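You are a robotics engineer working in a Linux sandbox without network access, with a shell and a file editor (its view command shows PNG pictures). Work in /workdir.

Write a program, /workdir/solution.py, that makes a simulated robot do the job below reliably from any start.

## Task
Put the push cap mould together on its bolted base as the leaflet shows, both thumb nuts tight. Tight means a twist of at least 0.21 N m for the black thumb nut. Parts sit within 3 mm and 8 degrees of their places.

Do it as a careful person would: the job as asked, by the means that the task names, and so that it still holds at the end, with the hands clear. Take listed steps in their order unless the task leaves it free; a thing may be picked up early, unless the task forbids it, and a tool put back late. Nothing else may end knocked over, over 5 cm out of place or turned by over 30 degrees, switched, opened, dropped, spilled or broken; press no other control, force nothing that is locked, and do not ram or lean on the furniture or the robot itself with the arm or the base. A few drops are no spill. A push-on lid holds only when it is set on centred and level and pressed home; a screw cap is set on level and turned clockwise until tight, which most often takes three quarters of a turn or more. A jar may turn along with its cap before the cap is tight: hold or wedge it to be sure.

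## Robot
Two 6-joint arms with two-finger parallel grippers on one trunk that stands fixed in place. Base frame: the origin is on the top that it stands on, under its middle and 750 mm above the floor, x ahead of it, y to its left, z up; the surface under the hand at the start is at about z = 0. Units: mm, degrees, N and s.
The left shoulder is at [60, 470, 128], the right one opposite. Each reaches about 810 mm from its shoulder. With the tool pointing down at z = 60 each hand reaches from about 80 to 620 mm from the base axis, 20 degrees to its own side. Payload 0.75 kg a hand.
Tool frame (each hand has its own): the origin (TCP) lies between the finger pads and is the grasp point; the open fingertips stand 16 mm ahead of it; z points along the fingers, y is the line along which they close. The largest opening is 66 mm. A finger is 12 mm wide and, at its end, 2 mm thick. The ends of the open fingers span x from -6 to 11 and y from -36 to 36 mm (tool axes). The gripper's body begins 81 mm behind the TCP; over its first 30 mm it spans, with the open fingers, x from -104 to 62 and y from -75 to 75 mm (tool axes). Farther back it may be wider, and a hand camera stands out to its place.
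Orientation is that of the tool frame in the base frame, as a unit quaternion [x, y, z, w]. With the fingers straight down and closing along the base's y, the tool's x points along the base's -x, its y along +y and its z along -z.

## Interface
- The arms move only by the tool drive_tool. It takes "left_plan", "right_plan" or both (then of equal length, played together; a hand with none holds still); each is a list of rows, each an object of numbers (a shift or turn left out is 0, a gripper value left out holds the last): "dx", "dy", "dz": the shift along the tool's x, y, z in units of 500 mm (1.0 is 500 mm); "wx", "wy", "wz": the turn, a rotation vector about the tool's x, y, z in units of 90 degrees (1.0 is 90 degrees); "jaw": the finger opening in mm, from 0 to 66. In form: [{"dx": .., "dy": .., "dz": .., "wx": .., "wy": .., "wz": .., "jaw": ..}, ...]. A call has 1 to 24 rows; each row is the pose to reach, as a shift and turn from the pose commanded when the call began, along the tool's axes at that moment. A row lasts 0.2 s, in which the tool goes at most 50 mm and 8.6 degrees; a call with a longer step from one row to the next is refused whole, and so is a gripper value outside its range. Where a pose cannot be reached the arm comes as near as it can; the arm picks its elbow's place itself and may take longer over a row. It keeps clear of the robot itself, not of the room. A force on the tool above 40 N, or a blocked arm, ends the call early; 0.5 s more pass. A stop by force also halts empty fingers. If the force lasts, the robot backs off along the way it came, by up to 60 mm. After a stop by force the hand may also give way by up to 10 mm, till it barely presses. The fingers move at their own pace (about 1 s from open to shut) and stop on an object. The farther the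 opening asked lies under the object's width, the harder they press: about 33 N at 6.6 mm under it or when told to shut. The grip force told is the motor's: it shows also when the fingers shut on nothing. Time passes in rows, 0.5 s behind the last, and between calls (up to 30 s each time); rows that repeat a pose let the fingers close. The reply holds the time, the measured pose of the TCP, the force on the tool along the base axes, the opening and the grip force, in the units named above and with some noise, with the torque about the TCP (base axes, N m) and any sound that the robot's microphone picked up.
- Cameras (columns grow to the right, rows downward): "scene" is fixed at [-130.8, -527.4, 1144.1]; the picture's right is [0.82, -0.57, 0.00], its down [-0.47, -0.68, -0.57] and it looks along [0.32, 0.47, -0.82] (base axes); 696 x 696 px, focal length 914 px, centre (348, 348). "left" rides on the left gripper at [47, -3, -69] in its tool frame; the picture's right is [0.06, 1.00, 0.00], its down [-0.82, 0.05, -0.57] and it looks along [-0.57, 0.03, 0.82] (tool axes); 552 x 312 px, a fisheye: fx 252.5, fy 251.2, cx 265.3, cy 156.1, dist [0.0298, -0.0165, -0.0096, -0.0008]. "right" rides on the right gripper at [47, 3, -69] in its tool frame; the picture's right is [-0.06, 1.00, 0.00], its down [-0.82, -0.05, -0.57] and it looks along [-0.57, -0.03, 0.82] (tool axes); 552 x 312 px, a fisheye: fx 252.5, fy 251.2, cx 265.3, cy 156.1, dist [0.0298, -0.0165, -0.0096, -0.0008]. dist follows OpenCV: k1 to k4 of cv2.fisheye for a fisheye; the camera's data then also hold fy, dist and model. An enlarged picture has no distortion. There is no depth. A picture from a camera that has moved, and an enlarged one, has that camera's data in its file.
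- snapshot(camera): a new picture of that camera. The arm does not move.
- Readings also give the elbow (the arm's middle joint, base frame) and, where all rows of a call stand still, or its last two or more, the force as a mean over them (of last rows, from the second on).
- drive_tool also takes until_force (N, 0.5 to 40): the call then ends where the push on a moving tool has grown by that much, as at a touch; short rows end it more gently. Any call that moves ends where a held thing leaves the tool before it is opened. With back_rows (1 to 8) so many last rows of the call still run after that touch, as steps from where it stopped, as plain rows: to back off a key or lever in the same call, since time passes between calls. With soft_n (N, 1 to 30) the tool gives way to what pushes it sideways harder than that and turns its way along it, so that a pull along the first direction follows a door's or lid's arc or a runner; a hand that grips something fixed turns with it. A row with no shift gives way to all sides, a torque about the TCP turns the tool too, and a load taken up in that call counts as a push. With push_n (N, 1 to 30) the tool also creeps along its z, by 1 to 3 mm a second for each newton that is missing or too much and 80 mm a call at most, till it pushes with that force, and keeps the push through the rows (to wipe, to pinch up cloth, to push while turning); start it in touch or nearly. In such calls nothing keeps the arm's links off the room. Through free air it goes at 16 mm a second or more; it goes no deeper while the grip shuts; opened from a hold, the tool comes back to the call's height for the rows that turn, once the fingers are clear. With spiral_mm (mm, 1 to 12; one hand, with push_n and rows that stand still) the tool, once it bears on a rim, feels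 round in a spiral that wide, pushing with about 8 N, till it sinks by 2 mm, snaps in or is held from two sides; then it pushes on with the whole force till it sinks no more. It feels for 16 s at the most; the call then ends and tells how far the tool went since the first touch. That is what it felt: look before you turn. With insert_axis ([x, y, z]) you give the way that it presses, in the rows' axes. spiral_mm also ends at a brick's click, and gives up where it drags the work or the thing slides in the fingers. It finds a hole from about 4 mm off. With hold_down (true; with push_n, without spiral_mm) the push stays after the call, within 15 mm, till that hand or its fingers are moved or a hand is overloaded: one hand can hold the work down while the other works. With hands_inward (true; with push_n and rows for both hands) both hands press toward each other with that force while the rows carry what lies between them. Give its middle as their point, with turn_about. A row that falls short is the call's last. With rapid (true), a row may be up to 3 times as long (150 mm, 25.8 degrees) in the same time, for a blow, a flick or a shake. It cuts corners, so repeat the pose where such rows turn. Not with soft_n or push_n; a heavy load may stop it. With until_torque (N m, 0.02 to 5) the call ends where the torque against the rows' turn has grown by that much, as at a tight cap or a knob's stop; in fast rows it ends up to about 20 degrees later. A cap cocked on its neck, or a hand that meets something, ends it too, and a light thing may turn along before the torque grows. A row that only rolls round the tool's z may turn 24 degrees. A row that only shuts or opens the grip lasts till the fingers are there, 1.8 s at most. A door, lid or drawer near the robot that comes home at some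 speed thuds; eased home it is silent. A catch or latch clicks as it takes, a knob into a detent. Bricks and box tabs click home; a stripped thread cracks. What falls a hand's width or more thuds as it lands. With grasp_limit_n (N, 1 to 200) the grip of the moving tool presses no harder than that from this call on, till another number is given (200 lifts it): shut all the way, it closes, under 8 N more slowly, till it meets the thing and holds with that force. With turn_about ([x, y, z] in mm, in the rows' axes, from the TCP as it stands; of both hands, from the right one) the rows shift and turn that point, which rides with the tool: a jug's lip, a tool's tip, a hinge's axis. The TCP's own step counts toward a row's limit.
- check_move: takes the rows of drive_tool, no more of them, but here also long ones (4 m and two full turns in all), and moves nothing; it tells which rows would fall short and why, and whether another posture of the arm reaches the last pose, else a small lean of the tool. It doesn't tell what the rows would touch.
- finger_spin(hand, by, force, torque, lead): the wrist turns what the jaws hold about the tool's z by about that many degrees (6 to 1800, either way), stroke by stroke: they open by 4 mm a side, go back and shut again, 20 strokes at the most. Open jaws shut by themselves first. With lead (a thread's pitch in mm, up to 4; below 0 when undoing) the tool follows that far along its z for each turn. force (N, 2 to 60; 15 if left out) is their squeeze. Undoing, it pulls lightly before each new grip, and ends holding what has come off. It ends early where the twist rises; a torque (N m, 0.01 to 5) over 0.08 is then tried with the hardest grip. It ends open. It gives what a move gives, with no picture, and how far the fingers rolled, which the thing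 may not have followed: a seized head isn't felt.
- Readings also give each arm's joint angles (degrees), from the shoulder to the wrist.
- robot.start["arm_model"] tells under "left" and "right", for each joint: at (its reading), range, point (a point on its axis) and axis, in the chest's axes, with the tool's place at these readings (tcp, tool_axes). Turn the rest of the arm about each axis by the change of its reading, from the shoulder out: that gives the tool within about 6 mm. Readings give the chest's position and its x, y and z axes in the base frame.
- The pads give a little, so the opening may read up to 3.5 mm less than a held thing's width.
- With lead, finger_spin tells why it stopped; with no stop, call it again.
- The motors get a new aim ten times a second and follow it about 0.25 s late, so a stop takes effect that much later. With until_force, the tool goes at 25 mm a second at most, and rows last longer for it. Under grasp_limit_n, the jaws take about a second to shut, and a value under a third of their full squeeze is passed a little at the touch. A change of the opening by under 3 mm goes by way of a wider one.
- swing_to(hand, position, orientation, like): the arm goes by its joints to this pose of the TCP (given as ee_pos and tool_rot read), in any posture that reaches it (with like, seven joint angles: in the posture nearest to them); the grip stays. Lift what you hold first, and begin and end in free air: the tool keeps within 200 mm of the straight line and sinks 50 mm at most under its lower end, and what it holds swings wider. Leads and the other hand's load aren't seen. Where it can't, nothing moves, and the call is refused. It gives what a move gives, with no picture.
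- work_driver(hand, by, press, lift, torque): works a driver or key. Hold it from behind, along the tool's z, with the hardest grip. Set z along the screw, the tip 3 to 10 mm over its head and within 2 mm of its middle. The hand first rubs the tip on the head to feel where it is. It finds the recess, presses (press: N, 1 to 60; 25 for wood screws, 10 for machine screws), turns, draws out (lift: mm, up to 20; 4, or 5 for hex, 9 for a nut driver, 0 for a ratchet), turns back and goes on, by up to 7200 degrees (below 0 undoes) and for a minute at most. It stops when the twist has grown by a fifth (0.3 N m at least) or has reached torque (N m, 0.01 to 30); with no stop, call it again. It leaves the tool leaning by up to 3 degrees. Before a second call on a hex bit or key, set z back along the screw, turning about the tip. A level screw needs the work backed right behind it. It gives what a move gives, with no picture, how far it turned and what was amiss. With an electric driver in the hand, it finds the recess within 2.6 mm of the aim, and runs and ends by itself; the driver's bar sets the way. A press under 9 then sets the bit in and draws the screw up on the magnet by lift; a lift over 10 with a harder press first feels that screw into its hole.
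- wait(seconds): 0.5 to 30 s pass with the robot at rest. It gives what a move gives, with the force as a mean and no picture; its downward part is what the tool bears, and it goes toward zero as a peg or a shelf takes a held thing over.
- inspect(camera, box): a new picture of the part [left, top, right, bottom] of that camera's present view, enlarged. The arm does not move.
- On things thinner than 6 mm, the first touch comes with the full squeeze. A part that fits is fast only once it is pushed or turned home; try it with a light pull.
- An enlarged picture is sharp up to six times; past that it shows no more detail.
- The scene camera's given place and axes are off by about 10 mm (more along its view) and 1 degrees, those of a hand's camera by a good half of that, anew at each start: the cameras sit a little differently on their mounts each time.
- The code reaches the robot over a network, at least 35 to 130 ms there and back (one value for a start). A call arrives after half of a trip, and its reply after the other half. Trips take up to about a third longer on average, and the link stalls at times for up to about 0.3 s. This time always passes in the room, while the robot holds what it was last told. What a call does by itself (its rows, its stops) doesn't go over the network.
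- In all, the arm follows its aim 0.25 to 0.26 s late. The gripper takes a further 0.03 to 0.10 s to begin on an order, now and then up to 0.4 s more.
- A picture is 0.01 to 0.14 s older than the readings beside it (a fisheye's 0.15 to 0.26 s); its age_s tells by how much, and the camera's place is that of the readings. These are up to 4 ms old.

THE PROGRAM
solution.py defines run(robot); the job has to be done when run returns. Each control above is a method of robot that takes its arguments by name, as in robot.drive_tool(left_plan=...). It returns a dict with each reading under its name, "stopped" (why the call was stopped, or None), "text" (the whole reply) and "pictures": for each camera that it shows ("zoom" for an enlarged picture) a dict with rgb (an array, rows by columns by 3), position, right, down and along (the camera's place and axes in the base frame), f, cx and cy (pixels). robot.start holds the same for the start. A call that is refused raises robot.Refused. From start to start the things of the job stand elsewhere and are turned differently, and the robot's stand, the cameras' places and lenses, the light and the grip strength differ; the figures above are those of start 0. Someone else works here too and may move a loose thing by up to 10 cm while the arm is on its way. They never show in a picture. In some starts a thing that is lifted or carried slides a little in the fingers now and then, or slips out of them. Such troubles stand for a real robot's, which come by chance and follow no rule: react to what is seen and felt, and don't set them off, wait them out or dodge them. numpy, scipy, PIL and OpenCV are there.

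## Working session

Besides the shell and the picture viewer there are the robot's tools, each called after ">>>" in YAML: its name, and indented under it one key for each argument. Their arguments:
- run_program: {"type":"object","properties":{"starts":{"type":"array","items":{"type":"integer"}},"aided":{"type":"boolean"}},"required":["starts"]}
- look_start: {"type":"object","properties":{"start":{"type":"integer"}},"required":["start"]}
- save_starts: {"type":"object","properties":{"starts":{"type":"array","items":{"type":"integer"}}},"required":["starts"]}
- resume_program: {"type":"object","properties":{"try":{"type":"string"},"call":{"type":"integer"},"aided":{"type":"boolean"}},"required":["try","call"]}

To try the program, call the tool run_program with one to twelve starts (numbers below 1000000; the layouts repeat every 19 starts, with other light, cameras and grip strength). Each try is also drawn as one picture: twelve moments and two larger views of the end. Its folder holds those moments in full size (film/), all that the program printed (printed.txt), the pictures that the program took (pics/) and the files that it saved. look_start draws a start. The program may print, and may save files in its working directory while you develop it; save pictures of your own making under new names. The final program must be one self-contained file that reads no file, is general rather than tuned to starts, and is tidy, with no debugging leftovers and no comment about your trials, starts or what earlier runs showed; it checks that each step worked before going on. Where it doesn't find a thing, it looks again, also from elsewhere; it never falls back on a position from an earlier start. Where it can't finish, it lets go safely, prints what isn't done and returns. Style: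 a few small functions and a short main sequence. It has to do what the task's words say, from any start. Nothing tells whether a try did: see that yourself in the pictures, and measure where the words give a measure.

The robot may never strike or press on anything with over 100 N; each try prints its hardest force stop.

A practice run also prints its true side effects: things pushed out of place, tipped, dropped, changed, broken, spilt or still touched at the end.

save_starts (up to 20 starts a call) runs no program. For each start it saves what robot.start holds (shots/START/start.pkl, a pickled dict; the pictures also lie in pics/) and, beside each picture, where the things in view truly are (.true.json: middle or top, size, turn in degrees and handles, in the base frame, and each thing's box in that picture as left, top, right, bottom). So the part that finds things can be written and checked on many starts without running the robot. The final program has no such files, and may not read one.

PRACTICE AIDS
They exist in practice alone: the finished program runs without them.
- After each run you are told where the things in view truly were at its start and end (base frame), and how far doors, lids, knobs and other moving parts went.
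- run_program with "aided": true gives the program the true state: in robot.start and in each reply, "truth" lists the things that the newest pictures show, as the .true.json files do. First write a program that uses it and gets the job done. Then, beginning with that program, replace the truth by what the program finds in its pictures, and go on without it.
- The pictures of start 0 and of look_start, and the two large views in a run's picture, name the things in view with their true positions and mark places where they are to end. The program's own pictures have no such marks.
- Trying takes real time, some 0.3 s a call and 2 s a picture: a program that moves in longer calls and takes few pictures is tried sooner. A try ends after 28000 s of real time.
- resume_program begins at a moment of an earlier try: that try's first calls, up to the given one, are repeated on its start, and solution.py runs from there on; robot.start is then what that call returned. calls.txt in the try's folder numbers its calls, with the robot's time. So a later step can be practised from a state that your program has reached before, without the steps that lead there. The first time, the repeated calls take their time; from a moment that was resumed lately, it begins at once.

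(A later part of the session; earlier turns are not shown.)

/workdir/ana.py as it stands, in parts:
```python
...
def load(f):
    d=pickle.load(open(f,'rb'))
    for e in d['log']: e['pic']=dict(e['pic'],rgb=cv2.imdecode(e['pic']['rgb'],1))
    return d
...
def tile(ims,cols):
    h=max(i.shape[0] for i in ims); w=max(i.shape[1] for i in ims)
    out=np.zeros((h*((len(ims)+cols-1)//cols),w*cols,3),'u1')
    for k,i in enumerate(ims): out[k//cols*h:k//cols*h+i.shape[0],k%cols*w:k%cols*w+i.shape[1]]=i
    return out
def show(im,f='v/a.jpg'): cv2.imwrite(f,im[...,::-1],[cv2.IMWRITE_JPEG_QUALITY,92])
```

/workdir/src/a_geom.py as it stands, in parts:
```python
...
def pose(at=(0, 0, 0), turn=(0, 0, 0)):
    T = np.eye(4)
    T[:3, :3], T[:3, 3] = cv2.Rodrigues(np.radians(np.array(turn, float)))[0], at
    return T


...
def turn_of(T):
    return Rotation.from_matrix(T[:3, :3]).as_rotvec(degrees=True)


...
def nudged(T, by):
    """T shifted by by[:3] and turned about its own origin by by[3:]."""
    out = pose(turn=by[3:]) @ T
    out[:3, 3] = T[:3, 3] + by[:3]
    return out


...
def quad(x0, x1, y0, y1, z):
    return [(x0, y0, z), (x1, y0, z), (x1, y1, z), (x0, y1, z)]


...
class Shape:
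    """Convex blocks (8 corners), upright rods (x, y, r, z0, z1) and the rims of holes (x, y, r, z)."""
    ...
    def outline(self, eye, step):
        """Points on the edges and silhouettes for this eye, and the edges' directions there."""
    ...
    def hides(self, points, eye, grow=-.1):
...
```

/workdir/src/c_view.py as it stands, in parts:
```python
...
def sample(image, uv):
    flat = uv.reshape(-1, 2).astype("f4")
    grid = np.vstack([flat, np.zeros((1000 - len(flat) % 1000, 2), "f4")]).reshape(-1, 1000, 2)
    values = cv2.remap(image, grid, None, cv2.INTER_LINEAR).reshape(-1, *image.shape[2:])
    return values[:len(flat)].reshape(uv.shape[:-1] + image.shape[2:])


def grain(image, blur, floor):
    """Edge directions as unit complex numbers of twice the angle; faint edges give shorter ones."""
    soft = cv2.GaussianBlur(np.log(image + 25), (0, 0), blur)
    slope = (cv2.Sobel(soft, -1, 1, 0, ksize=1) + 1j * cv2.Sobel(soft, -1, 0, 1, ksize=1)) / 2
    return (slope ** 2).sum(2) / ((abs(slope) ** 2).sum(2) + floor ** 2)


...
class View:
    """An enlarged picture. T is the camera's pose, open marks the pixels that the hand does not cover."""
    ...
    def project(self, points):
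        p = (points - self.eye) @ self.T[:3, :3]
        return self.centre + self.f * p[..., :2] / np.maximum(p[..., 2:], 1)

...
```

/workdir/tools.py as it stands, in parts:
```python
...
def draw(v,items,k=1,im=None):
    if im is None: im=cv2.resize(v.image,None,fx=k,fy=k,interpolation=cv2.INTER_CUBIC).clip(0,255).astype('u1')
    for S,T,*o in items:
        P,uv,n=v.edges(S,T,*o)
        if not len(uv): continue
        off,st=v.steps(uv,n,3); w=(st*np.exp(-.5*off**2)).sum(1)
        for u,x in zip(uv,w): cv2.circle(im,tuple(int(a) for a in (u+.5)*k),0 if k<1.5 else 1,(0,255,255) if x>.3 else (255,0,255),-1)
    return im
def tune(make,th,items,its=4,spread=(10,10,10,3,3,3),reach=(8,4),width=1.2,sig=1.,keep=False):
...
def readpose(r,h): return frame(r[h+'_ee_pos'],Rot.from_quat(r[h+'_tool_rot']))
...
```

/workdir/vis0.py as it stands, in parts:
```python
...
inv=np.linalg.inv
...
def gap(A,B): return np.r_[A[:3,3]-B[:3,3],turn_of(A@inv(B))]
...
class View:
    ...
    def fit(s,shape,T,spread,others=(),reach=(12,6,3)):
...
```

```bash
cd /workdir && cat src/a_geom.py src/c_view.py tools.py
```

```text
"""Puts the push cap mould together. The hand cameras measure every pose by fitting shape models to edges."""
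import itertools
from dataclasses import dataclass, field

import cv2
import numpy as np
from scipy.spatial.transform import Rotation

inv, norm = np.linalg.inv, np.linalg.norm


# ---------------------------------------------------------------- poses (4 x 4 matrices; mm and degrees)

def pose(at=(0, 0, 0), turn=(0, 0, 0)):
    T = np.eye(4)
    T[:3, :3], T[:3, 3] = cv2.Rodrigues(np.radians(np.array(turn, float)))[0], at
    return T


def frame(at, rotation):
    return pose(at, rotation.as_rotvec(degrees=True))


def upright(x, y, z=0, yaw=0):
    return pose((x, y, z), (0, 0, yaw))


def raised(T, by):
    return pose((0, 0, by)) @ T


def apply(T, points):
    return np.asarray(points, float) @ T[:3, :3].T + T[:3, 3]


def turn_of(T):
    return Rotation.from_matrix(T[:3, :3]).as_rotvec(degrees=True)


def yaw_of(T):
    return np.degrees(np.arctan2(T[1, 0], T[0, 0]))


def nudged(T, by):
    """T shifted by by[:3] and turned about its own origin by by[3:]."""
    out = pose(turn=by[3:]) @ T
    out[:3, 3] = T[:3, 3] + by[:3]
    return out


def gap(A, B):
    """The nudge that takes B to A."""
    return np.r_[A[:3, 3] - B[:3, 3], turn_of(A @ inv(B))]


def swing(a, b):
    """The shortest turn from direction a to direction b."""
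    axis = np.cross(a, b)
    return axis / (norm(axis) + 1e-12) * np.degrees(np.arctan2(norm(axis), np.dot(a, b)))


def wrapped(angle):
    return (angle + 180) % 360 - 180


# ---------------------------------------------------------------- shapes

def quad(x0, x1, y0, y1, z):
    return [(x0, y0, z), (x1, y0, z), (x1, y1, z), (x0, y1, z)]


def box(x0, x1, y0, y1, z0, z1):
    return quad(x0, x1, y0, y1, z0) + quad(x0, x1, y0, y1, z1)


def slab(length, width, height):
    return box(-length / 2, length / 2, -width / 2, width / 2, 0, height)


def pair(x, *rest):
    return [(x, *rest), (-x, *rest)]


def line(a, b, step):
    a, along = np.array(a, float), np.subtract(b, a)
    n = max(1, int(norm(along) / step))
    return np.c_[a + np.outer((np.arange(n) + .5) / n, along), np.tile(along / norm(along), (n, 1))]


def ring(x, y, r, z, step):
    a = np.linspace(0, 2 * np.pi, max(10, int(6.3 * r / step)), endpoint=False)
    return np.c_[x + r * np.cos(a), y + r * np.sin(a), z + 0 * a, -np.sin(a), np.cos(a), 0 * a]


def faces(corners):
    """Outward normals and offsets of a block's six faces."""
    c = corners[np.array([(0, 1, 2, 3), (4, 5, 6, 7), (0, 1, 5, 4), (1, 2, 6, 5), (2, 3, 7, 6), (3, 0, 4, 7)])]
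    n = np.cross(c[:, 2] - c[:, 0], c[:, 3] - c[:, 1])
    n *= (np.sign((n * (c.mean(1) - corners.mean(0))).sum(1)) / norm(n, axis=1))[:, None]
    return n, (n * c.mean(1)).sum(1)


class Shape:
    """Convex blocks (8 corners), upright rods (x, y, r, z0, z1) and the rims of holes (x, y, r, z)."""

    def __init__(self, blocks=(), rods=(), rims=()):
        self.blocks, self.rods, self.rims = [np.array(b, float) for b in blocks], rods, rims
        self.faces = [faces(b) for b in self.blocks]

    def outline(self, eye, step):
        """Points on the edges and silhouettes for this eye, and the edges' directions there."""
        out = [line(c[i], c[j], step) for c in self.blocks for k in range(4)
               for i, j in ((k, (k + 1) % 4), (k + 4, (k + 1) % 4 + 4), (k, k + 4))]
        out += [ring(*rim, step) for rim in self.rims]
        for x, y, r, z0, z1 in self.rods:
            out += [ring(x, y, r, z0, step), ring(x, y, r, z1, step)]
            away = np.hypot(eye[0] - x, eye[1] - y)
            if away > r and z1 - z0 > 5:
                for a in np.arctan2(eye[1] - y, eye[0] - x) + np.arccos(r / away) * np.array([1, -1]):
                    foot = x + r * np.cos(a), y + r * np.sin(a)
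                    out.append(line((*foot, z0), (*foot, z1), step))
        return np.hsplit(np.vstack(out), 2)

    def hides(self, points, eye, grow=-.1):
        ray = eye - points + 1e-7
        hidden = np.zeros(len(points), bool)
        for n, offset in self.faces:
            rate = ray @ n.T
            t = (offset + grow - points @ n.T) / rate
            hidden |= np.where(rate < 0, t, 0).max(1).clip(0) < np.where(rate > 0, t, 1).min(1).clip(None, 1)
        flat = (ray[:, :2] ** 2).sum(1)
        for x, y, r, z0, z1 in self.rods:
            off = points[:, :2] - (x, y)
            mid = -(off * ray[:, :2]).sum(1) / flat
            half = np.sqrt((mid ** 2 - ((off ** 2).sum(1) - (r + grow) ** 2) / flat).clip(0))
            t = (np.array([[z0 - grow], [z1 + grow]]) - points[:, 2]) / ray[:, 2]
            hidden |= np.maximum(mid - half, t.min(0)).clip(0) < np.minimum(mid + half, t.max(0)).clip(None, 1)
        return hidden

    def distance(self, points):
        """How far each point lies outside the shape, at least."""
        out = [(points @ n.T - offset).max(1) for n, offset in self.faces]
        out += [np.max([norm(points[:, :2] - (x, y), axis=1) - r, z0 - points[:, 2], points[:, 2] - z1], 0)
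                for x, y, r, z0, z1 in self.rods]
        return np.min(out, 0)


# ---------------------------------------------------------------- pictures

def sample(image, uv):
    flat = uv.reshape(-1, 2).astype("f4")
    grid = np.vstack([flat, np.zeros((1000 - len(flat) % 1000, 2), "f4")]).reshape(-1, 1000, 2)
    values = cv2.remap(image, grid, None, cv2.INTER_LINEAR).reshape(-1, *image.shape[2:])
    return values[:len(flat)].reshape(uv.shape[:-1] + image.shape[2:])


def grain(image, blur, floor):
    """Edge directions as unit complex numbers of twice the angle; faint edges give shorter ones."""
    soft = cv2.GaussianBlur(np.log(image + 25), (0, 0), blur)
    slope = (cv2.Sobel(soft, -1, 1, 0, ksize=1) + 1j * cv2.Sobel(soft, -1, 0, 1, ksize=1)) / 2
    return (slope ** 2).sum(2) / ((abs(slope) ** 2).sum(2) + floor ** 2)


def match(field, uv, normals):
    """For every shift (wrapping round) of these edge points, how well they agree with a grain's spectrum."""
    mark = np.zeros(field.shape, complex)
    col, row = np.round(uv).astype(int).T
    np.add.at(mark, (row % mark.shape[0], col % mark.shape[1]), (normals @ (1, 1j)) ** 2 / len(uv))
    return np.fft.ifft2(field * np.fft.fft2(mark).conj()).real


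class View:
    """An enlarged picture. T is the camera's pose, open marks the pixels that the hand does not cover."""

    def __init__(self, picture):
        axes = np.c_[picture["right"], picture["down"], picture["along"]]
        self.given = self.T = frame(picture["position"], Rotation.from_matrix(axes))
        self.f, self.centre = picture["f"], np.array([picture["cx"], picture["cy"]]) - .5
        self.image = cv2.GaussianBlur(np.asarray(picture["rgb"], "f4"), (0, 0), .7)
        self.open = np.pad(np.ones(np.subtract(self.image.shape[:2], 8), "f4"), 4)

    @property
    def eye(self):
        return self.T[:3, 3]

    def project(self, points):
        p = (points - self.eye) @ self.T[:3, :3]
        return self.centre + self.f * p[..., :2] / np.maximum(p[..., 2:], 1)

    def ray(self, uv):
        return self.T[:3, :3] @ np.r_[(uv - self.centre) / self.f, 1]

    def cover(self, points, margin):
        hull = cv2.convexHull(self.project(points).astype("i4"))
        cv2.fillConvexPoly(self.open, hull, 0)
        cv2.polylines(self.open, [hull], True, 0, 2 * margin)

    def sees(self, points, others=()):
        seen = sample(self.open, self.project(points)) > .99
        for shape, T in others:
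            seen &= ~shape.hides(apply(inv(T), points), apply(inv(T), self.eye))
        return seen

    def colours(self, points):
        return sample(self.image, self.project(points))

    def edges(self, shape, T, others=(), spacing=3):
        """The edge points that should show: their places, pixels and normals in the picture."""
        eye = apply(inv(T), self.eye)
        points, along = shape.outline(eye, spacing * norm(eye) / self.f)
        seen = ~shape.hides(points, eye) & self.sees(apply(T, points), others)
        points, ahead = apply(T, points[seen]), apply(T, (points + .01 * along)[seen])
        uv = self.project(points)
        normals = (self.project(ahead) - uv)[:, ::-1] * (1, -1)
        return points, uv, normals / norm(normals, axis=1, keepdims=True)

    def slide(self, shape, T, reach, others=()):
        """T moved across the line of sight, by up to reach mm, to where its edges agree best."""
        _, uv, normals = self.edges(shape, T, others)
        if len(uv) < 12:
            return T
        field = np.pad(grain(self.image, 1.5, .03) * self.open, (0, 88))
        score = np.fft.fftshift(match(np.fft.fft2(field), uv, normals))
        shifts = np.moveaxis(np.indices(score.shape)[::-1], 0, 2) - np.array(score.shape[::-1]) // 2
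        near = norm(shifts, axis=2) <= reach * self.f / norm(T[:3, 3] - self.eye)
        turn = swing(self.ray(uv.mean(0)), self.ray(uv.mean(0) + shifts[near][score[near].argmax()]))
        return pose(self.eye, turn) @ pose(-self.eye) @ T

    def steps(self, uv, normals, reach):
        """Colour steps along each normal: their offsets in pixels and their strengths (0 to 1)."""
        offsets = np.arange(-reach - 2, reach + 3.)
        profile = sample(self.image, uv[:, None] + offsets[:, None] * normals[:, None])
        size = norm(profile[:, 2:] - profile[:, :-2], axis=2)
        a, b, c = size[:, :-2], size[:, 1:-1], size[:, 2:]
        strength = ((b > a) & (b >= c)) * b ** 2 / (b ** 2 + (.12 * profile[:, 2:-2].mean(2) + 3) ** 2)
        return offsets[2:-2] + ((c - a) / np.maximum(4 * b - 2 * a - 2 * c, 1e-6)).clip(-.5, .5), strength

    def fit(self, shape, guess, spread, others=(), reaches=(10, 5, 3)):
        """The pose that lays the shape on the picture's edges, the share found, and its information matrix."""
        T, prior = guess, np.diag(1 / np.square(spread))
        for reach in reaches:
            points, uv, normals = self.edges(shape, T, others)
            if len(uv) < 12:
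                return guess, 0., np.zeros((6, 6))
            moved = [self.project(apply(nudged(T, d) @ inv(T), points)) for d in np.eye(6) / 100]
            J = 100 * ((moved - uv) * normals).sum(2).T
            offsets, strength = self.steps(uv, normals, reach)
            change, pull = np.zeros(6), prior @ gap(T, guess)
            for width in np.geomspace(reach / 2, max(.7, reach / 8), 8):
                vote = strength * np.exp(-.5 * ((offsets - (J @ change)[:, None]) / width) ** 2)
                support = vote.sum(1)
                weight = 1 / (support + .15) / (2 * width) ** 2
                information = (J.T * weight * support) @ J
                change = np.linalg.solve(information + prior, J.T @ (weight * (vote * offsets).sum(1)) - pull)
            T = nudged(T, change)
        return T, support.clip(0, 1).mean(), information


from ana import *
import glob
for f in sorted(glob.glob('/workdir/src/*.py')): exec(compile(open(f).read(),f,'exec'))
def draw(v,items,k=1,im=None):
    if im is None: im=cv2.resize(v.image,None,fx=k,fy=k,interpolation=cv2.INTER_CUBIC).clip(0,255).astype('u1')
    for S,T,*o in items:
        P,uv,n=v.edges(S,T,*o)
        if not len(uv): continue
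        off,st=v.steps(uv,n,3); w=(st*np.exp(-.5*off**2)).sum(1)
        for u,x in zip(uv,w): cv2.circle(im,tuple(int(a) for a in (u+.5)*k),0 if k<1.5 else 1,(0,255,255) if x>.3 else (255,0,255),-1)
    return im
def tune(make,th,items,its=4,spread=(10,10,10,3,3,3),reach=(8,4),width=1.2,sig=1.,keep=False):
    keys=list(th)
    for it in range(its):
        A=np.eye(len(keys))/sig**2; b=np.zeros(len(keys)); qs=[]
        for k,(v,T,*ex) in enumerate(items):
            S=make(*ex,**th); T,q,H=v.fit(S,T,spread,reaches=reach); items[k]=(v,T,*ex); qs.append(q)
            eye=apply(inv(T),v.eye); step=3*norm(eye)/v.f; P0=S.outline(eye,step)[0]; ok=~S.hides(P0,eye)&v.sees(apply(T,P0))
            P,uv,n=v.edges(S,T); off,st=v.steps(uv,n,6); vote=st*np.exp(-.5*(off/width)**2); su=vote.sum(1); res=(vote*off).sum(1)/(su+1e-9); w=su/(su+.15)
            J=100*(([v.project(apply(nudged(T,d)@inv(T),P)) for d in np.eye(6)/100]-uv)*n).sum(2).T
            G=np.stack([((v.project(apply(T,make(*ex,**{**th,a:th[a]+1e-6}).outline(eye,step)[0][ok]))-uv)*n).sum(1)*1e6 for a in keys],1)
            Hj=inv((J.T*w)@J+np.diag(1/np.square(spread))); C=(G.T*w)@J
            A+=(G.T*w)@G-C@Hj@C.T; b+=G.T@(w*res)-C@Hj@J.T@(w*res)
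        th={a:th[a]+float(np.clip(dx,-1.5,1.5)) for a,dx in zip(keys,np.linalg.solve(A,b))}
    print(np.array(qs),{a:round(x,2) for a,x in th.items()})
    return th
def readpose(r,h): return frame(r[h+'_ee_pos'],Rot.from_quat(r[h+'_tool_rot']))
def things(T): return T['things'] if isinstance(T,dict) else (T or [])
```

```bash
cd /workdir && cat kin0.py devlib.py ana.py t2.py dims.py e3.py
```

```text
UPPER,FORE,HAND=305.9,300.0,199.7
SH={'left':np.array([60,470,128.]),'right':np.array([60,-470,128.])}
def ik(h,T):
    w=T[:3,3]-HAND*T[:3,2]-SH[h]; d=np.linalg.norm(w); a=np.arctan2(np.hypot(*w[:2]),w[2]); az=np.arctan2(w[1],w[0])
    u=a-np.arccos(min(1,(UPPER**2+d*d-FORE**2)/(2*UPPER*d))); f=a+np.arccos(min(1,(FORE**2+d*d-UPPER**2)/(2*FORE*d)))
    return np.degrees(np.r_[az,u,f-u,(Rot.from_euler('ZY',[az,f]).inv()*Rot.from_matrix(T[:3,:3])).as_euler('ZYZ')])
def links(h,q):
    T=pose(SH[h]); out=[]
    for a,k,l in zip(q,(2,1,1,2,1,2),(0,0,UPPER,FORE,0,HAND)):
        T=T@pose((0,0,l),a*np.eye(3)[k]); out.append(T)
    return out
def stretch(h,T): return np.linalg.norm(T[:3,3]-HAND*T[:3,2]-SH[h])
import pickle, json, numpy as np, cv2
from scipy.spatial.transform import Rotation as Rot
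np.set_printoptions(precision=2, suppress=True, linewidth=200)
def down(yaw=0, pitch=0, roll=0):
    return Rot.from_euler('z', yaw, degrees=True).as_matrix() @ np.diag([-1.,1,-1]) @ Rot.from_euler('yx',[pitch,roll],degrees=True).as_matrix()
class Dev:
    def __init__(s, robot):
        s.robot=robot; s.r=robot.start; s.log=[]; s.Rc={'left':down(),'right':down()}
        s.truth=robot.start.get('truth'); s.n=0
    def pose(s,h):
        return np.array(s.r[h+'_ee_pos']), Rot.from_quat(s.r[h+'_tool_rot']).as_matrix()
    def step(s,h,d=(0,0,0),w=(0,0,0),jaw=None,v=40,hold=0,**kw):
        Rc=s.Rc[h]; d=Rc.T@np.array(d,float); w=Rc.T@np.array(w,float)
        n=int(max(1,np.ceil(np.linalg.norm(d)/v),np.ceil(np.linalg.norm(w)/8.4)))
        rows=[]
        for i in list(range(1,n+1))+[n]*hold:
            row=dict(zip(('dx','dy','dz','wx','wy','wz'),map(float,np.r_[d/500,w/90]*i/n)))
            if jaw is not None: row['jaw']=jaw
            rows.append(row)
        s.r=s.robot.drive_tool(**{h+'_plan':rows},**kw); s.n+=1
        s.Rc[h]=Rc@Rot.from_rotvec(w,degrees=True).as_matrix()
        if s.r['stopped']: print('STOP',s.r['stopped'])
        return s.r
    def go(s,h,p,R,it=1,**kw):
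        for _ in range(it):
            p0,R0=s.pose(h)
            s.step(h,np.array(p)-p0,Rot.from_matrix(R@R0.T).as_rotvec(degrees=True),**kw)
    def pic(s,cam,box=None,tag=''):
        r=s.robot.inspect(camera=cam,box=[int(b) for b in box]) if box is not None else s.robot.snapshot(camera=cam); s.n+=1
        p=dict(r['pictures']['zoom' if box is not None else cam])
        e={k:v for k,v in s.r.items() if k not in('pictures',)}
        q=dict(p); q['rgb']=cv2.imencode('.jpg',p['rgb'],[cv2.IMWRITE_JPEG_QUALITY,97,cv2.IMWRITE_JPEG_SAMPLING_FACTOR,cv2.IMWRITE_JPEG_SAMPLING_FACTOR_444])[1]
        s.log.append(dict(cam=cam,tag=tag,pic=q,read=e,truth=r.get('truth'),n=s.n))
        return p
    def save(s):
        pickle.dump(dict(log=s.log,start={k:v for k,v in s.robot.start.items() if k!='pictures'}),open('log.pkl','wb'))
def proj(c,P):
    d=np.asarray(P,float)-c['position']; z=d@c['along']
    return np.stack([c['cx']+c['f']*(d@c['right'])/z,c['cy']+c['f']*(d@c['down'])/z],-1)
import pickle, numpy as np, cv2
from scipy.spatial.transform import Rotation as Rot
np.set_printoptions(precision=2, suppress=True, linewidth=200)
def load(f):
    d=pickle.load(open(f,'rb'))
    for e in d['log']: e['pic']=dict(e['pic'],rgb=cv2.imdecode(e['pic']['rgb'],1))
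    return d
def proj(c,P):
    d=np.asarray(P,float)-c['position']; z=d@c['along']
    return np.stack([c['cx']+c['f']*(d@c['right'])/z,c['cy']+c['f']*(d@c['down'])/z],-1)-.5
def rect(c,o,ex,ey,w,h,s,grid=10):
    u,v=np.meshgrid((np.arange(int(w*s))+.5)/s-w/2,(np.arange(int(h*s))+.5)/s-h/2)
    P=np.array(o)+u[...,None]*ex+v[...,None]*ey
    m=proj(c,P).astype('f4'); im=cv2.remap(c['rgb'],m,None,cv2.INTER_CUBIC)
    if grid:
        for a in np.arange(-300,300,grid):
            for b in np.arange(-300,300,grid):
                cv2.circle(im,(int((a+w/2)*s),int((b+h/2)*s)),2 if a==0 or b==0 else 1,(255,0,255),-1)
    return im
def tile(ims,cols):
    h=max(i.shape[0] for i in ims); w=max(i.shape[1] for i in ims)
    out=np.zeros((h*((len(ims)+cols-1)//cols),w*cols,3),'u1')
    for k,i in enumerate(ims): out[k//cols*h:k//cols*h+i.shape[0],k%cols*w:k%cols*w+i.shape[1]]=i
    return out
def show(im,f='v/a.jpg'): cv2.imwrite(f,im[...,::-1],[cv2.IMWRITE_JPEG_QUALITY,92])
from tools import *
def fing(o,xb,y0,t,xb2,xa2,y1,y2,xa=8):
    return Shape([np.array(quad(xb,xa,o/2+y0,o/2+y0+t,16)+quad(xb2,xa2,o/2+y1,o/2+y2,-34))*(1,s,1) for s in(1,-1)])
th=dict(xb=-3,y0=0,t=1.6,xb2=-24,xa2=24,y1=0,y2=26)
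items=[];R=[]
for f in ('sur2','sur9','sur11','sur16','cal7','cal18'):
    for e in load(f'data/{f}.pkl')['log']:
        if e['tag'] in('open','mid'):
            h=e['cam']; v=View(e['pic']); v.T=inv(readpose(e['read'],h))@v.T; o=e['read'][h+'_opening']
            T=v.slide(fing(o,**th),np.eye(4),10); T=pose(T[:3,3])
            items.append((v,v.fit(fing(o,**th),T,[5,5,5,.01,.01,.01],reaches=(30,20,12))[0],o))
th=tune(fing,th,items,its=8,spread=[5,5,5,.001,.001,.001],reach=(20,),width=4)
th=tune(fing,th,items,its=5,spread=[5,5,5,.001,.001,.001],width=2)
th=tune(fing,th,items,its=3,spread=[5,5,5,.3,.3,.3],sig=.03)
G=np.array([gap(T,np.eye(4)) for v,T,o in items]); print(np.c_[G[::2],G[1::2]-G[::2]]); print(G.mean(0),G.std(0))
show(tile([draw(v,[(fing(o,**th),T)]) for v,T,o in items[:3]],3))
from ana import *
from vis0 import *
def tune(make,th,items,its=4,spread=(10,10,10,3,3,3),reach=(5,3),focal=False):
    keys=list(th)
    for it in range(its):
        n=len(keys)+focal
        A=np.eye(n)*1.; b=np.zeros(n); qs=[]
        for k,(v,T) in enumerate(items):
            T,q,H=v.fit(make(**th),T,spread,reach=reach); items[k]=(v,T); L=v.last; qs.append(q)
            u0=v.project(apply(L['T'],make(**th).outline(*v.args)[0][v.ok]))
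            G=np.stack([((v.project(apply(L['T'],make(**{**th,a:th[a]+1e-5}).outline(*v.args)[0][v.ok]))-u0)*L['n']).sum(1)*1e5 for a in keys],1)
            if focal: G=np.c_[G,((u0-v.c)*L['n']).sum(1)/100*(len(v.rgb)==552)]
            w=L['w'][:,None]; J=L['J']; Hj=np.linalg.inv(J.T@(w*J)+np.diag(1/np.square(spread))); C=G.T@(w*J)
            A+=G.T@(w*G)-C@Hj@C.T; b+=G.T@(L['w']*L['res'])-C@Hj@J.T@(L['w']*L['res'])
        x=np.linalg.solve(A,b)
        if focal: print('focal %',x[-1]); x=np.linalg.solve(A[:-1,:-1],b[:-1])
        th={a:th[a]+float(np.clip(dx,-1,1)) for a,dx in zip(keys,x)}
    print('%.3f'%np.mean(qs),{a:round(x,2) for a,x in th.items()})
    return th
def fmask(v):
    n,lab=cv2.connectedComponents((cv2.blur(v.rgb,(3,3)).max(2)<75).astype('u1')&(cv2.blur(v.rgb[...,1].astype('f4')-v.rgb[...,0],(3,3))<12))
    v.free=1-cv2.dilate(np.isin(lab,[k for k in (lab[420,20],lab[420,530],lab[500,10],lab[500,540]) if k]).astype('f4'),np.ones((13,13)))
def base(B,hx,hy,pr,sh,tr,t0,top,dx,dr,dh,bx,by,br,bh):
    return Shape((hx,hy,B),[(s*64,0,r,B+a,B+b) for s in(1,-1) for r,a,b in((pr,0,sh),(tr,t0,top))]+[(s*dx,0,dr,B,B+dh) for s in(1,-1)]+[(a*bx,b*by,br,B,B+bh) for a in(1,-1) for b in(1,-1)])
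TH=dict(B=16,hx=104,hy=41,pr=6,sh=84,tr=3.8,t0=87,top=104,dx=43,dr=3,dh=25,bx=94,by=30,br=5,bh=4)
if __name__=='__main__':
    items=[]
    for s,h,b in ((7,'left',(305,50,0)),(18,'right',(305,-50,0))):
        for e in load(f'data/cal{s}.pkl')['log']:
            if e['tag']=='base' and e['cam']==h:
                v=View(e['pic']); fmask(v); S=base(**TH)
                T=v.slide(S,pose(b,(0,0,90)),60,yaws=(-3,0,3)); items.append((v,v.fit(S,T,[10,10,10,3,3,3],reach=(20,12,8,6,3))[0]))
    tune(base,TH,items[:11],focal=True,its=3); tune(base,TH,items[11:],focal=True,its=3)
    it2=[]
    for s,b in ((7,(305,50,0)),(13,(305,100,0)),(18,(305,-50,0))):
        for e in load(f'data/geo{s}.pkl')['log'][1:5]:
            v=View(e['pic']); S=base(**TH)
            T=v.slide(S,pose(b,(0,0,90)),150); T,q,_=v.fit(S,T,[10,10,10,1,1,1],reach=(20,12,8,6,3)); print('%.2f'%q,end=' ')
            if q>.5: it2.append((v,T))
    tune(base,TH,it2,reach=(8,4)); tune(base,TH,it2+items)
def run(robot):
    D=Dev(robot); moves=[]
    T=robot.start['truth']; T=T['things'] if isinstance(T,dict) else T
    aim={}
    def read(h): return frame(*D.pose(h))
    for h in SH:
        p,R=D.pose(h); aim[h]=frame(np.round(p),down())
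        D.r=robot.swing_to(hand=h,position=aim[h][:3,3].tolist(),orientation=[0,1,0,0],like=D.r[h+'_joint angles'])
    def go(h,G,tag='',v=45,hold=0):
        d=inv(aim[h])@G; w=turn_of(d); n=int(max(1,np.ceil(np.linalg.norm(d[:3,3])/v),np.ceil(np.linalg.norm(w)/8.4)))
        rows=[dict(zip(('dx','dy','dz','wx','wy','wz'),map(float,np.r_[d[:3,3]/500,w/90]*i/n))) for i in list(range(1,n+1))+[n]*hold]
        D.r=robot.drive_tool(**{h+'_plan':rows}); aim[h]=G
        if D.r['stopped']: print(D.r['stopped'])
        moves.append((h,tag,G,read(h),D.r[h+'_contact_force']))
    for h,sg in (('left',1),('right',-1)): go(h,frame([330,sg*430,280],down()))
    for h,sg in (('left',1),('right',-1)):
        for x,y,yaw,p in ((300,450,0,0),(470,400,0,-5),(440,170,-20,-10),(300,130,-40,0),(130,160,-70,0)):
            go(h,frame([x,sg*y,270],down(sg*yaw,p)),hold=1); D.pic(h,[100,0,430,160],'survey')
        for x,y,z in ((300,sg*150,200),(330,sg*330,180)):
            go(h,frame([x,y,z+30],down(-sg*60)))
            for k in range(3): go(h,frame([x,y,z+20-10*k],down(-sg*60)),'down',v=5)
            go(h,aim[h],'still',hold=5)
            for k in range(2): go(h,frame([x,y,z+15+15*k],down(-sg*60)),'up',v=5)
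        D.pic(h,[135,50,395,310],'open')
        D.r=robot.drive_tool(**{h+'_plan':[{'jaw':30}]*2}); D.pic(h,[155,70,375,290],'mid')
        D.r=robot.drive_tool(**{h+'_plan':[{'jaw':66}]})
        for t in T:
            c=np.array(t['centre']); 
            if (c[1]>0)!=(sg>0): continue
            yaw=np.degrees(np.arctan2(c[1]-sg*470,c[0]-60)); z=t['foot_top_z'][1]+(80 if 'plate' in t['name'] else 55)
            for p in (0,-10,-20,-30):
                G=frame([c[0],c[1],z],down(yaw,p)); U=frame([c[0],c[1],170],down(yaw,p))
                if stretch(h,U)<585: break
            else: continue
            if c[0]>500 or np.hypot(c[0]-60,c[1]-sg*470)<200 or np.hypot(*c[:2])<150: continue
            go(h,U); go(h,G,hold=1); D.pic(h,[115,0,415,160] if 'plate' in t['name'] else [175,10,355,190],t['name']); go(h,U)
        go(h,frame([330,sg*430,280],down()))
    D.log.append(dict(D.log[0],tag='moves',moves=moves)); D.save()
```

View /workdir/start0/pics/000_scene.png

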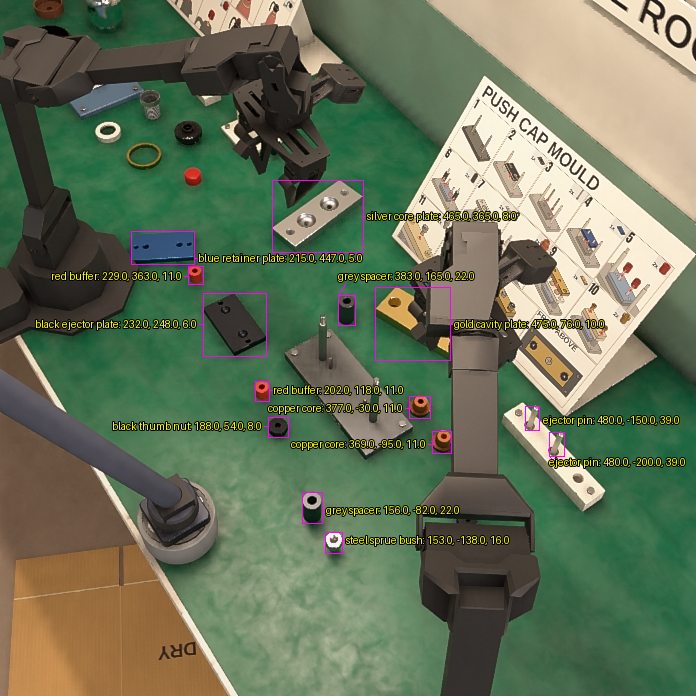

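```bash
cd /workdir && rm -f v/a.jpg && cat > t3.py <<'E'
from tools import *
L=load('data/sur2.pkl')['log']
es=[e for e in L if e['tag'] in('open','mid')]
ims=[]
for e in es[:2]:
    im=e['pic']['rgb'].astype('f4'); im=(255*(im/255)**.55).astype('u1')
    im=cv2.resize(im,None,fx=1.6,fy=1.6,interpolation=cv2.INTER_CUBIC)
    ims.append(im); print(e['cam'],e['read'][e['cam']+'_opening'],e['pic']['f'],e['pic']['cx'],e['pic']['cy'])
show(tile(ims,2))
E
python3 t3.py
```

```text
left 65.8 423.0 276.6 215.6
left 29.9 537.3 276.7 208.8
```

View /workdir/v/a.jpg

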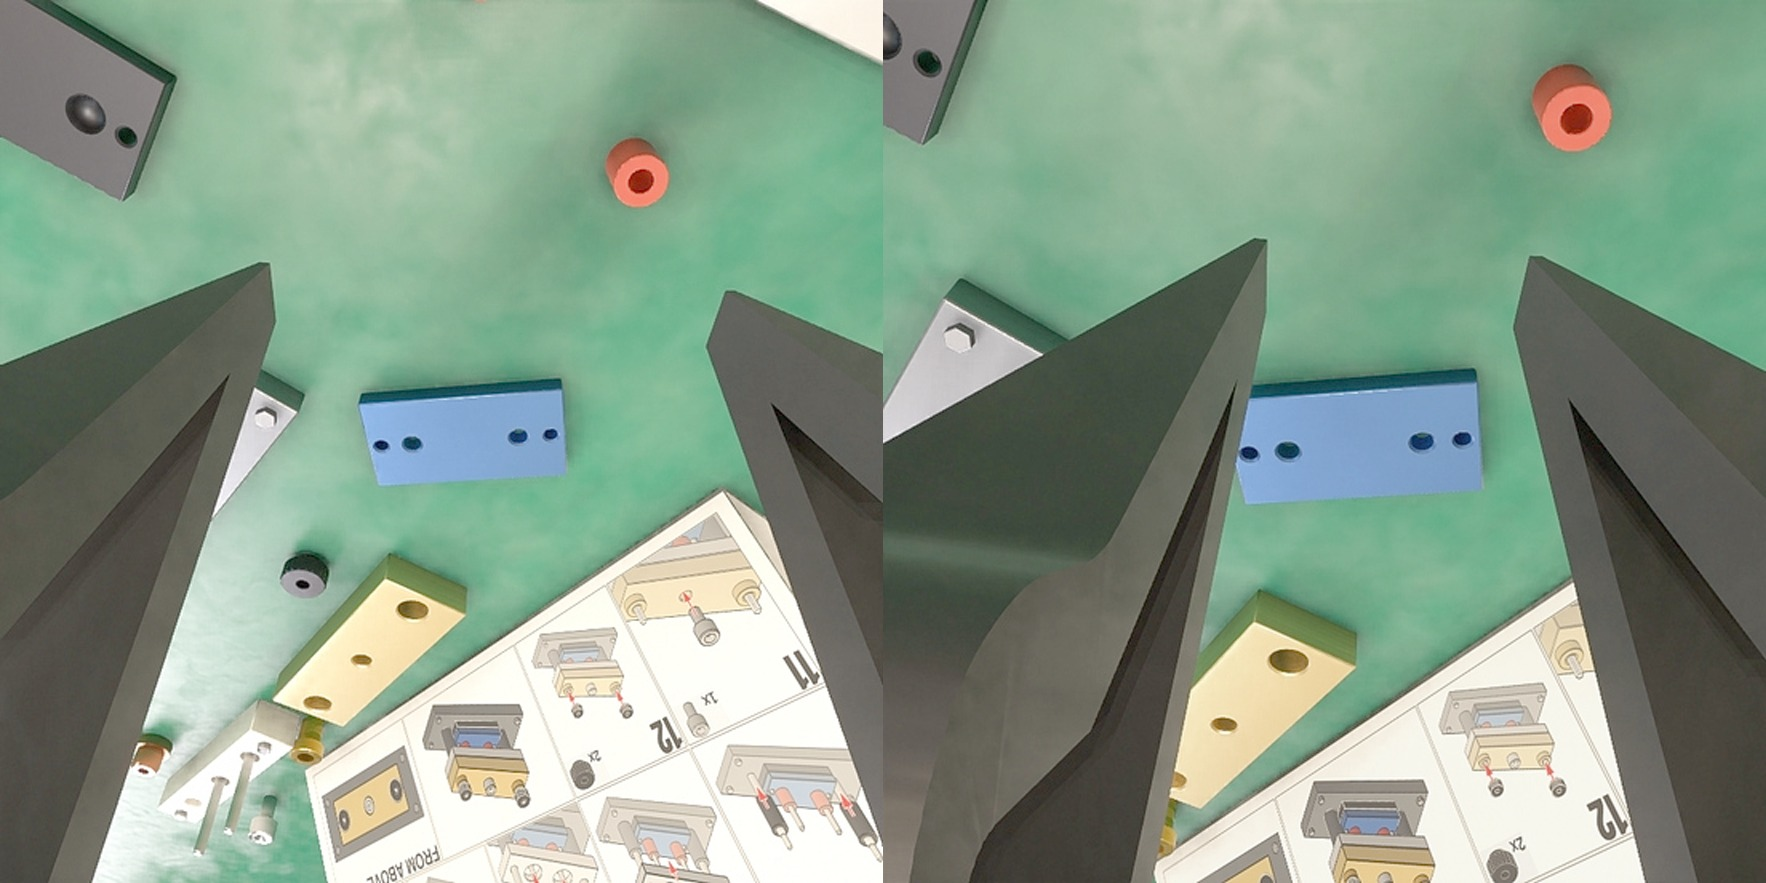

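```bash
cd /workdir && rm -f v/a.jpg && cat > t2.py <<'E'
from tools import *
from scipy.optimize import least_squares
L=load('data/sur2.pkl')['log']
es=[e for e in L if e['tag'] in('open','mid')][:2]
obs=[[(-1,(260,263),(0,365),(270,263),(275,322),(90,882)),(1,(736,292),(882,380),(725,290),(707,346),(878,882))],
     [(-1,(372,239),(0,441),(384,239),(383,312),(270,882)),(1,(658,257),(882,370),(647,256),(630,328),(749,882))]]
def res(x):
    xb,xa,y0,t,xb2,y2=x[:6]; out=[]
    for e,ob,v in zip(es,obs,vs):
        v.T=nudged(inv(readpose(e['read'],'left'))@v.given,x[6:]); o=e['read']['left_opening']/2+y0
        for s,*p in ob:
            p=(np.array(p)+.5)/1.6-.5
            u=v.project(np.array([(xa,s*(o+t),16),(xa+14,s*(o+y2),-34),(xa,s*o,16),(xb,s*o,16),(xb2,s*o,-34)]))
            out+=list((u-p)[[0,2,3]].ravel())
            for a,b in((0,1),(3,4)):
                d=u[b]-u[a]; out.append((d[0]*(p[b]-u[a])[1]-d[1]*(p[b]-u[a])[0])/norm(d))
    return np.r_[out,x[6:9]/3,x[9:]/.5]
vs=[View(e['pic']) for e in es]
r=least_squares(res,np.r_[-3,8,0,1.6,-30,26,np.zeros(6)]); print(r.x,r.fun)
E
python3 t2.py
```

```text
[-17.71  -6.78   2.54   0.98 -23.06  17.66   0.    -5.27  -7.01   2.17  -1.7    0.1 ] [ 4.98 -1.69  2.61 -1.42  3.21 -2.58 -2.   -0.98 -4.37  0.32 -1.36  1.3  -2.57  0.83 10.91  6.55 -4.07  0.01 -6.64  0.36 -6.51 -0.46 -0.22  6.98  2.72  1.86  4.68  2.14  4.65  1.2  -7.89 -8.48  0.
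 -1.76 -2.34  4.33 -3.4   0.21]
```

```bash
cd /workdir && cat > t3.py <<'E'
from tools import *
for f in ('sur2','sur9','cal7'):
  L=load(f'data/{f}.pkl')['log']
  for e in [e for e in L if e['tag'] in('open','mid')]:
    v=View(e['pic']); M=inv(readpose(e['read'],e['cam']))@v.given
    print(f,e['cam'],e['tag'],M[:3,3],M[:3,0],M[:3,2],v.f,v.centre,{k:x for k,x in e['pic'].items() if k not in('rgb','position','right','down','along','f','cx','cy')})
E
python3 t3.py; cat start0/pics/000_left.json
```

```text
sur2 left open [ 47.91  -3.16 -69.23] [0.06 1.   0.  ] [-0.57  0.03  0.82] 423.0 [276.1 215.1] {'age_s': 0.247}
sur2 left mid [ 48.36  -3.1  -69.  ] [0.06 1.   0.  ] [-0.58  0.03  0.82] 537.3 [276.2 208.3] {'age_s': 0.238}
sur2 right open [ 47.13   2.8  -68.43] [-0.06  1.    0.  ] [-0.57 -0.04  0.82] 423.0 [276.1 215.1] {'age_s': 0.235}
sur2 right mid [ 47.2    2.38 -68.37] [-0.06  1.   -0.  ] [-0.57 -0.03  0.82] 537.3 [276.2 208.3] {'age_s': 0.237}
sur9 left open [ 46.18  -3.05 -69.27] [0.06 1.   0.  ] [-0.57  0.03  0.82] 423.0 [276.1 215.1] {'age_s': 0.184}
sur9 left mid [ 46.02  -3.07 -68.73] [0.06 1.   0.  ] [-0.57  0.03  0.82] 537.3 [276.2 208.3] {'age_s': 0.177}
sur9 right open [ 46.62   2.92 -68.8 ] [-0.06  1.    0.  ] [-0.57 -0.03  0.82] 423.0 [276.1 215.1] {'age_s': 0.199}
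sur9 right mid [ 46.26   2.87 -68.45] [-0.06  1.    0.  ] [-0.57 -0.04  0.82] 537.3 [276.2 208.3] {'age_s': 0.225}
cal7 right open [ 47.57   2.75 -68.49] [-0.06  1.   -0.  ] [-0.57 -0.03  0.82] 510.1 [276.3 223.7] {'age_s': 0.241}
cal7 right mid [ 47.06   3.01 -68.58] [-0.06  1.    0.  ] [-0.58 -0.03  0.82] 812.0 [276.4 297.7] {'age_s': 0.255}
cal7 left open [ 46.57  -3.31 -69.03] [0.06 1.   0.  ] [-0.57  0.03  0.82] 510.1 [276.3 223.7] {'age_s': 0.18}
cal7 left mid [ 46.37  -3.27 -68.93] [0.06 1.   0.  ] [-0.57  0.03  0.82] 812.0 [276.4 297.7] {'age_s': 0.171}
{"position": [247.0, 194.6, 381.8], "right": [-0.0569, 0.9982, 0.0157], "down": [0.823, 0.038, 0.5667], "along": [0.5652, 0.0452, -0.8238], "f": 252.5, "cx": 265.3, "cy": 156.1, "fy": 251.2, "dist": [0.0298, -0.0165, -0.0096, -0.0008], "model": "fisheye", "age_s": 0.202}
```

```bash
cd /workdir && sed -i 's/xb,xa,y0,t,xb2,y2=x\[:6\]/xb,xa,y0,t,xb2,y2,xa2,y1=x[:8]/; s/v.given,x\[6:\]/v.given,x[8:]/; s/(xa+14,/(xa2,/; s/(xb2,s\*o,-34)/(xb2,s*(o+y1),-34)/; s/x\[6:9\]\/3,x\[9:\]/x[8:11]\/3,x[11:]/; s/-30,26,np/-30,26,20,0,np/' t2.py && python3 t2.py; cat > t3.py <<'E'
from tools import *
for f in ('sur2','sur9'):
  L=load(f'data/{f}.pkl')['log']
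  for e in L[:-1]:
    v=View(e['pic']); M=inv(readpose(e['read'],e['cam']))@v.given
    print(f,e['cam'],e['tag'][:8],M[:3,3],turn_of(M))
E
python3 t3.py | head -34
```

```text
[ -8.92   0.95   0.     1.41 -28.99  32.78   5.06   5.09   0.    -8.7   -0.14   0.11   0.09  -0.9 ] [ 0.16 -2.08  0.18 -1.66 -0.07 -2.04  1.17  2.38 -0.84 -0.25  0.11  0.6  -1.22  0.11  9.66  1.15  0.11  0.25  0.44  0.78 -0.85  0.63 -1.69 -1.3   0.85  1.17  0.09  1.28 -0.14  0.61 -7.95  0.08  0.
 -2.9  -0.05  0.23  0.18 -1.79]
sur2 left survey [ 47.96  -1.91 -68.95] [-28.07 -26.49  83.68]
sur2 left survey [ 47.9   -2.2  -68.81] [-28.04 -26.54  83.68]
sur2 left survey [ 48.12  -2.27 -69.06] [-28.1  -26.52  83.65]
sur2 left survey [ 48.2   -2.8  -68.93] [-28.07 -26.44  83.64]
sur2 left survey [ 48.21  -3.29 -68.82] [-28.04 -26.42  83.74]
sur2 left open [ 47.91  -3.16 -69.23] [-28.07 -26.45  83.64]
sur2 left mid [ 48.36  -3.1  -69.  ] [-28.12 -26.57  83.59]
sur2 left black ej [ 47.99  -3.33 -68.94] [-28.13 -26.49  83.66]
sur2 left blue ret [ 47.94  -3.07 -69.18] [-28.1  -26.43  83.67]
sur2 left silver c [ 47.84  -2.47 -69.02] [-28.13 -26.5   83.56]
sur2 left gold cav [ 47.93  -2.88 -69.72] [-28.02 -26.44  83.58]
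sur2 left red buff [ 48.09  -2.57 -69.01] [-28.1  -26.43  83.67]
sur2 left red buff [ 48.28  -2.44 -68.68] [-28.04 -26.52  83.64]
sur2 left grey spa [ 48.23  -3.41 -68.78] [-28.09 -26.54  83.58]
sur2 left black th [ 47.98  -2.76 -68.95] [-28.06 -26.54  83.6 ]
sur2 right survey [ 47.13   2.1  -68.16] [-26.87 -28.58  90.22]
sur2 right survey [ 46.77   2.34 -68.24] [-26.77 -28.49  90.19]
sur2 right survey [ 47.1   2.4 -68.4] [-26.81 -28.63  90.23]
sur2 right survey [ 47.36   2.29 -68.49] [-26.77 -28.5   90.25]
sur2 right survey [ 47.78   2.32 -68.11] [-26.8  -28.5   90.15]
sur2 right open [ 47.13   2.8  -68.43] [-26.75 -28.55  90.25]
sur2 right mid [ 47.2    2.38 -68.37] [-26.86 -28.5   90.21]
sur2 right ejector  [ 47.5    2.41 -68.34] [-26.84 -28.56  90.15]
sur2 right grey spa [ 47.31   2.41 -68.62] [-26.8  -28.55  90.15]
sur2 right copper c [ 47.15   2.23 -67.99] [-26.91 -28.54  90.26]
sur2 right brass gu [ 47.73   2.51 -68.68] [-26.87 -28.47  90.26]
sur2 right ejector  [ 47.26   2.38 -68.5 ] [-26.81 -28.51  90.22]
sur2 right copper c [ 47.73   2.62 -68.35] [-26.88 -28.47  90.23]
sur9 left survey [ 46.79  -3.8  -68.88] [-28.09 -26.55  83.63]
sur9 left survey [ 47.12  -3.59 -68.87] [-27.96 -26.47  83.59]
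sur9 left survey [ 46.63  -3.83 -69.28] [-28.02 -26.41  83.67]
sur9 left survey [ 46.29  -3.51 -68.96] [-28.09 -26.45  83.6 ]
sur9 left survey [ 45.93  -3.41 -68.83] [-28.09 -26.39  83.63]
sur9 left open [ 46.18  -3.05 -69.27] [-28.08 -26.53  83.59]
```

```bash
cd /workdir && rm -f v/a.jpg; sed -i 's/(882,380)/(882,352)/' t2.py && python3 t2.py; cat > t3.py <<'E'
from tools import *
for f in ('sur2','sur9'):
 for h in('left','right'):
  L=[e for e in load(f'data/{f}.pkl')['log'][:-1] if e['cam']==h]
  A=np.vstack([np.c_[readpose(e['read'],h)[:3,:3],np.eye(3)] for e in L]); b=np.hstack([e['pic']['position']-readpose(e['read'],h)[:3,3] for e in L])
  x=np.linalg.lstsq(A,b,rcond=None)[0]; print(f,h,x,(A@x-b).std())
E
python3 t3.py
```

```text
[ -8.87   1.    -0.14   1.4  -29.28  24.33  10.76   5.2    0.    -7.3    0.26   0.53   0.04  -0.15] [-0.02 -1.07 -0.05 -0.7   0.26 -1.07 -2.14  2.82 -0.15 -1.54  0.74 -0.64 -0.25 -0.72  0.1   1.78 -0.06  0.75  0.25  1.22 -0.36  1.22  0.06 -1.71  0.34  0.25 -0.46  0.41 -0.09  0.13 -2.39 -0.49  0.
 -2.43  0.09  1.07  0.08 -0.3 ]
sur2 left [ 47.1   -2.88 -68.81  -0.77   0.75   0.15] 0.15349822251582115
sur2 right [ 47.1    2.71 -67.1    0.07  -0.42   1.27] 0.18101157876353702
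sur9 left [ 46.9   -2.73 -70.09   0.    -1.05  -1.12] 0.15417371215816308
sur9 right [ 46.94   2.85 -68.8    0.2    0.36  -0.4 ] 0.15964781297396566
```

```bash
cd /workdir && rm -f v/a.jpg; cat > t2.py <<'E'
from tools import *
def fing(o,xb,y0,t,xb2,xa2,y1,y2,xa=1):
    return Shape([np.array(quad(xb,xa,o/2+y0,o/2+y0+t,16)+quad(xb2,xa2,o/2+y1,o/2+y2,-34))*(1,s,1) for s in(1,-1)])
th=dict(xb=-8.9,y0=0,t=1.4,xb2=-29.3,xa2=10.8,y1=5.1,y2=24.2)
items=[];R=[]
for f in ('sur2','sur9','sur11','sur16','cal7','cal18'):
    for e in load(f'data/{f}.pkl')['log']:
        if e['tag'] in('open','mid'):
            h=e['cam']; v=View(e['pic']); v.T=inv(readpose(e['read'],h))@v.T; o=e['read'][h+'_opening']
            v.T[:3,3]=47,(-2.8 if h=='left' else 2.8),-68.9
            S=fing(o,**th); best=None
            # search the shift by chamfer-like score
            g=grain(v.image,3,.015)
            for dx in range(-10,16,1):
              for dy in range(-12,13,1):
                T=pose((dx,dy,0))
                if best is None: P,al=S.outline(v.eye,1.5); ok=~S.hides(P,v.eye); P,al=P[ok],al[ok]
                uv=v.project(P+T[:3,3]); n=(v.project(P+T[:3,3]+al*.01)-uv)@(1j,-1); n/=abs(n)
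                sc=((sample(g.real.astype('f4'),uv)+1j*sample(g.imag.astype('f4'),uv))*(n**2).conj()).real.sum()
                if best is None or sc>best[0]: best=sc,T
            items.append((v,v.fit(S,best[1],[5,5,5,.5,.5,.5],reaches=(30,20,12))[0],o))
th=tune(fing,th,items,its=4,spread=[5,5,5,.1,.1,.1],reach=(12,),width=3,sig=.1)
th=tune(fing,th,items,its=5,spread=[5,5,5,.3,.3,.3],sig=.05)
G=np.array([gap(T,np.eye(4)) for v,T,o in items]); print(np.c_[G[::2],G[1::2]-G[::2]]); print(G.mean(0),G.std(0))
show(tile([draw(v,[(fing(o,**th),T)]) for v,T,o in items[:3]],3))
pickle.dump(([T for v,T,o in items],th),open('data/fing.pkl','wb'))
E
python3 t2.py
```

```text
[0.68 0.62 0.78 0.55 0.62 0.5  0.79 0.52 0.58 0.54 0.81 0.52 0.68 0.59 0.62 0.61 0.79 0.74 0.83 0.69 0.43 0.74 0.77 0.68] {'xb': -9.08, 'y0': -0.22, 't': 1.45, 'xb2': -28.52, 'xa2': 9.99, 'y1': 5.09, 'y2': 24.7}
[0.63 0.6  0.75 0.49 0.58 0.44 0.77 0.49 0.53 0.51 0.78 0.48 0.64 0.5  0.6  0.54 0.75 0.58 0.82 0.53 0.35 0.6  0.74 0.56] {'xb': -9.03, 'y0': -0.21, 't': 1.53, 'xb2': -28.19, 'xa2': 9.88, 'y1': 4.98, 'y2': 24.36}
[[-0.85  8.24 -0.11 -0.23 -0.92  0.23  0.05 -0.21 -0.61 -0.03  0.07 -0.39]
 [ 9.83 -0.21 -3.    0.19 -1.09 -0.48  0.04  0.33 -0.22  0.22 -0.    0.35]
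 [ 7.23 -1.46  3.49  0.25 -0.44 -0.2   0.78 -0.13 -1.7  -0.16  0.14 -0.23]
 [15.19 -3.8  -5.02 -0.99 -1.32  0.27  0.24  0.15 -0.23  0.31 -0.01  0.34]
 [-0.97 -2.86  7.63 -0.3  -1.16 -0.16  0.23 -0.29 -0.61 -0.07 -0.11 -0.37]
 [11.26 -0.45 -4.35 -0.3  -0.52  0.18  0.48  0.18 -1.14  0.17  0.22  0.19]
 [ 7.26 -0.68 -0.07  0.33 -0.31  0.27  0.16 -0.24 -0.74 -0.28 -0.07 -0.43]
 [ 1.86 -1.86  5.44 -0.76 -0.73  0.1   0.29  0.21 -0.92  0.28 -0.22  0.44]
 [ 7.39  0.67 -5.03 -0.73 -0.53 -0.83  0.26  0.07 -0.87  0.66  0.05  0.76]
 [15.55 -2.58 -8.32 -0.16 -0.94  0.18  0.18 -0.16 -0.48 -0.26  0.06 -0.19]
 [15.65 -0.28 -5.71 -0.59 -1.55 -0.35  1.84 -1.67 -5.64  0.79  0.   -0.2 ]
 [ 8.57  5.02  0.65 -0.39 -1.05 -0.36  0.06 -0.28 -0.28 -0.27 -0.08 -0.4 ]]
[ 8.36 -0.11 -1.76 -0.25 -0.88 -0.1 ] [5.73 3.27 4.96 0.37 0.39 0.38]
```

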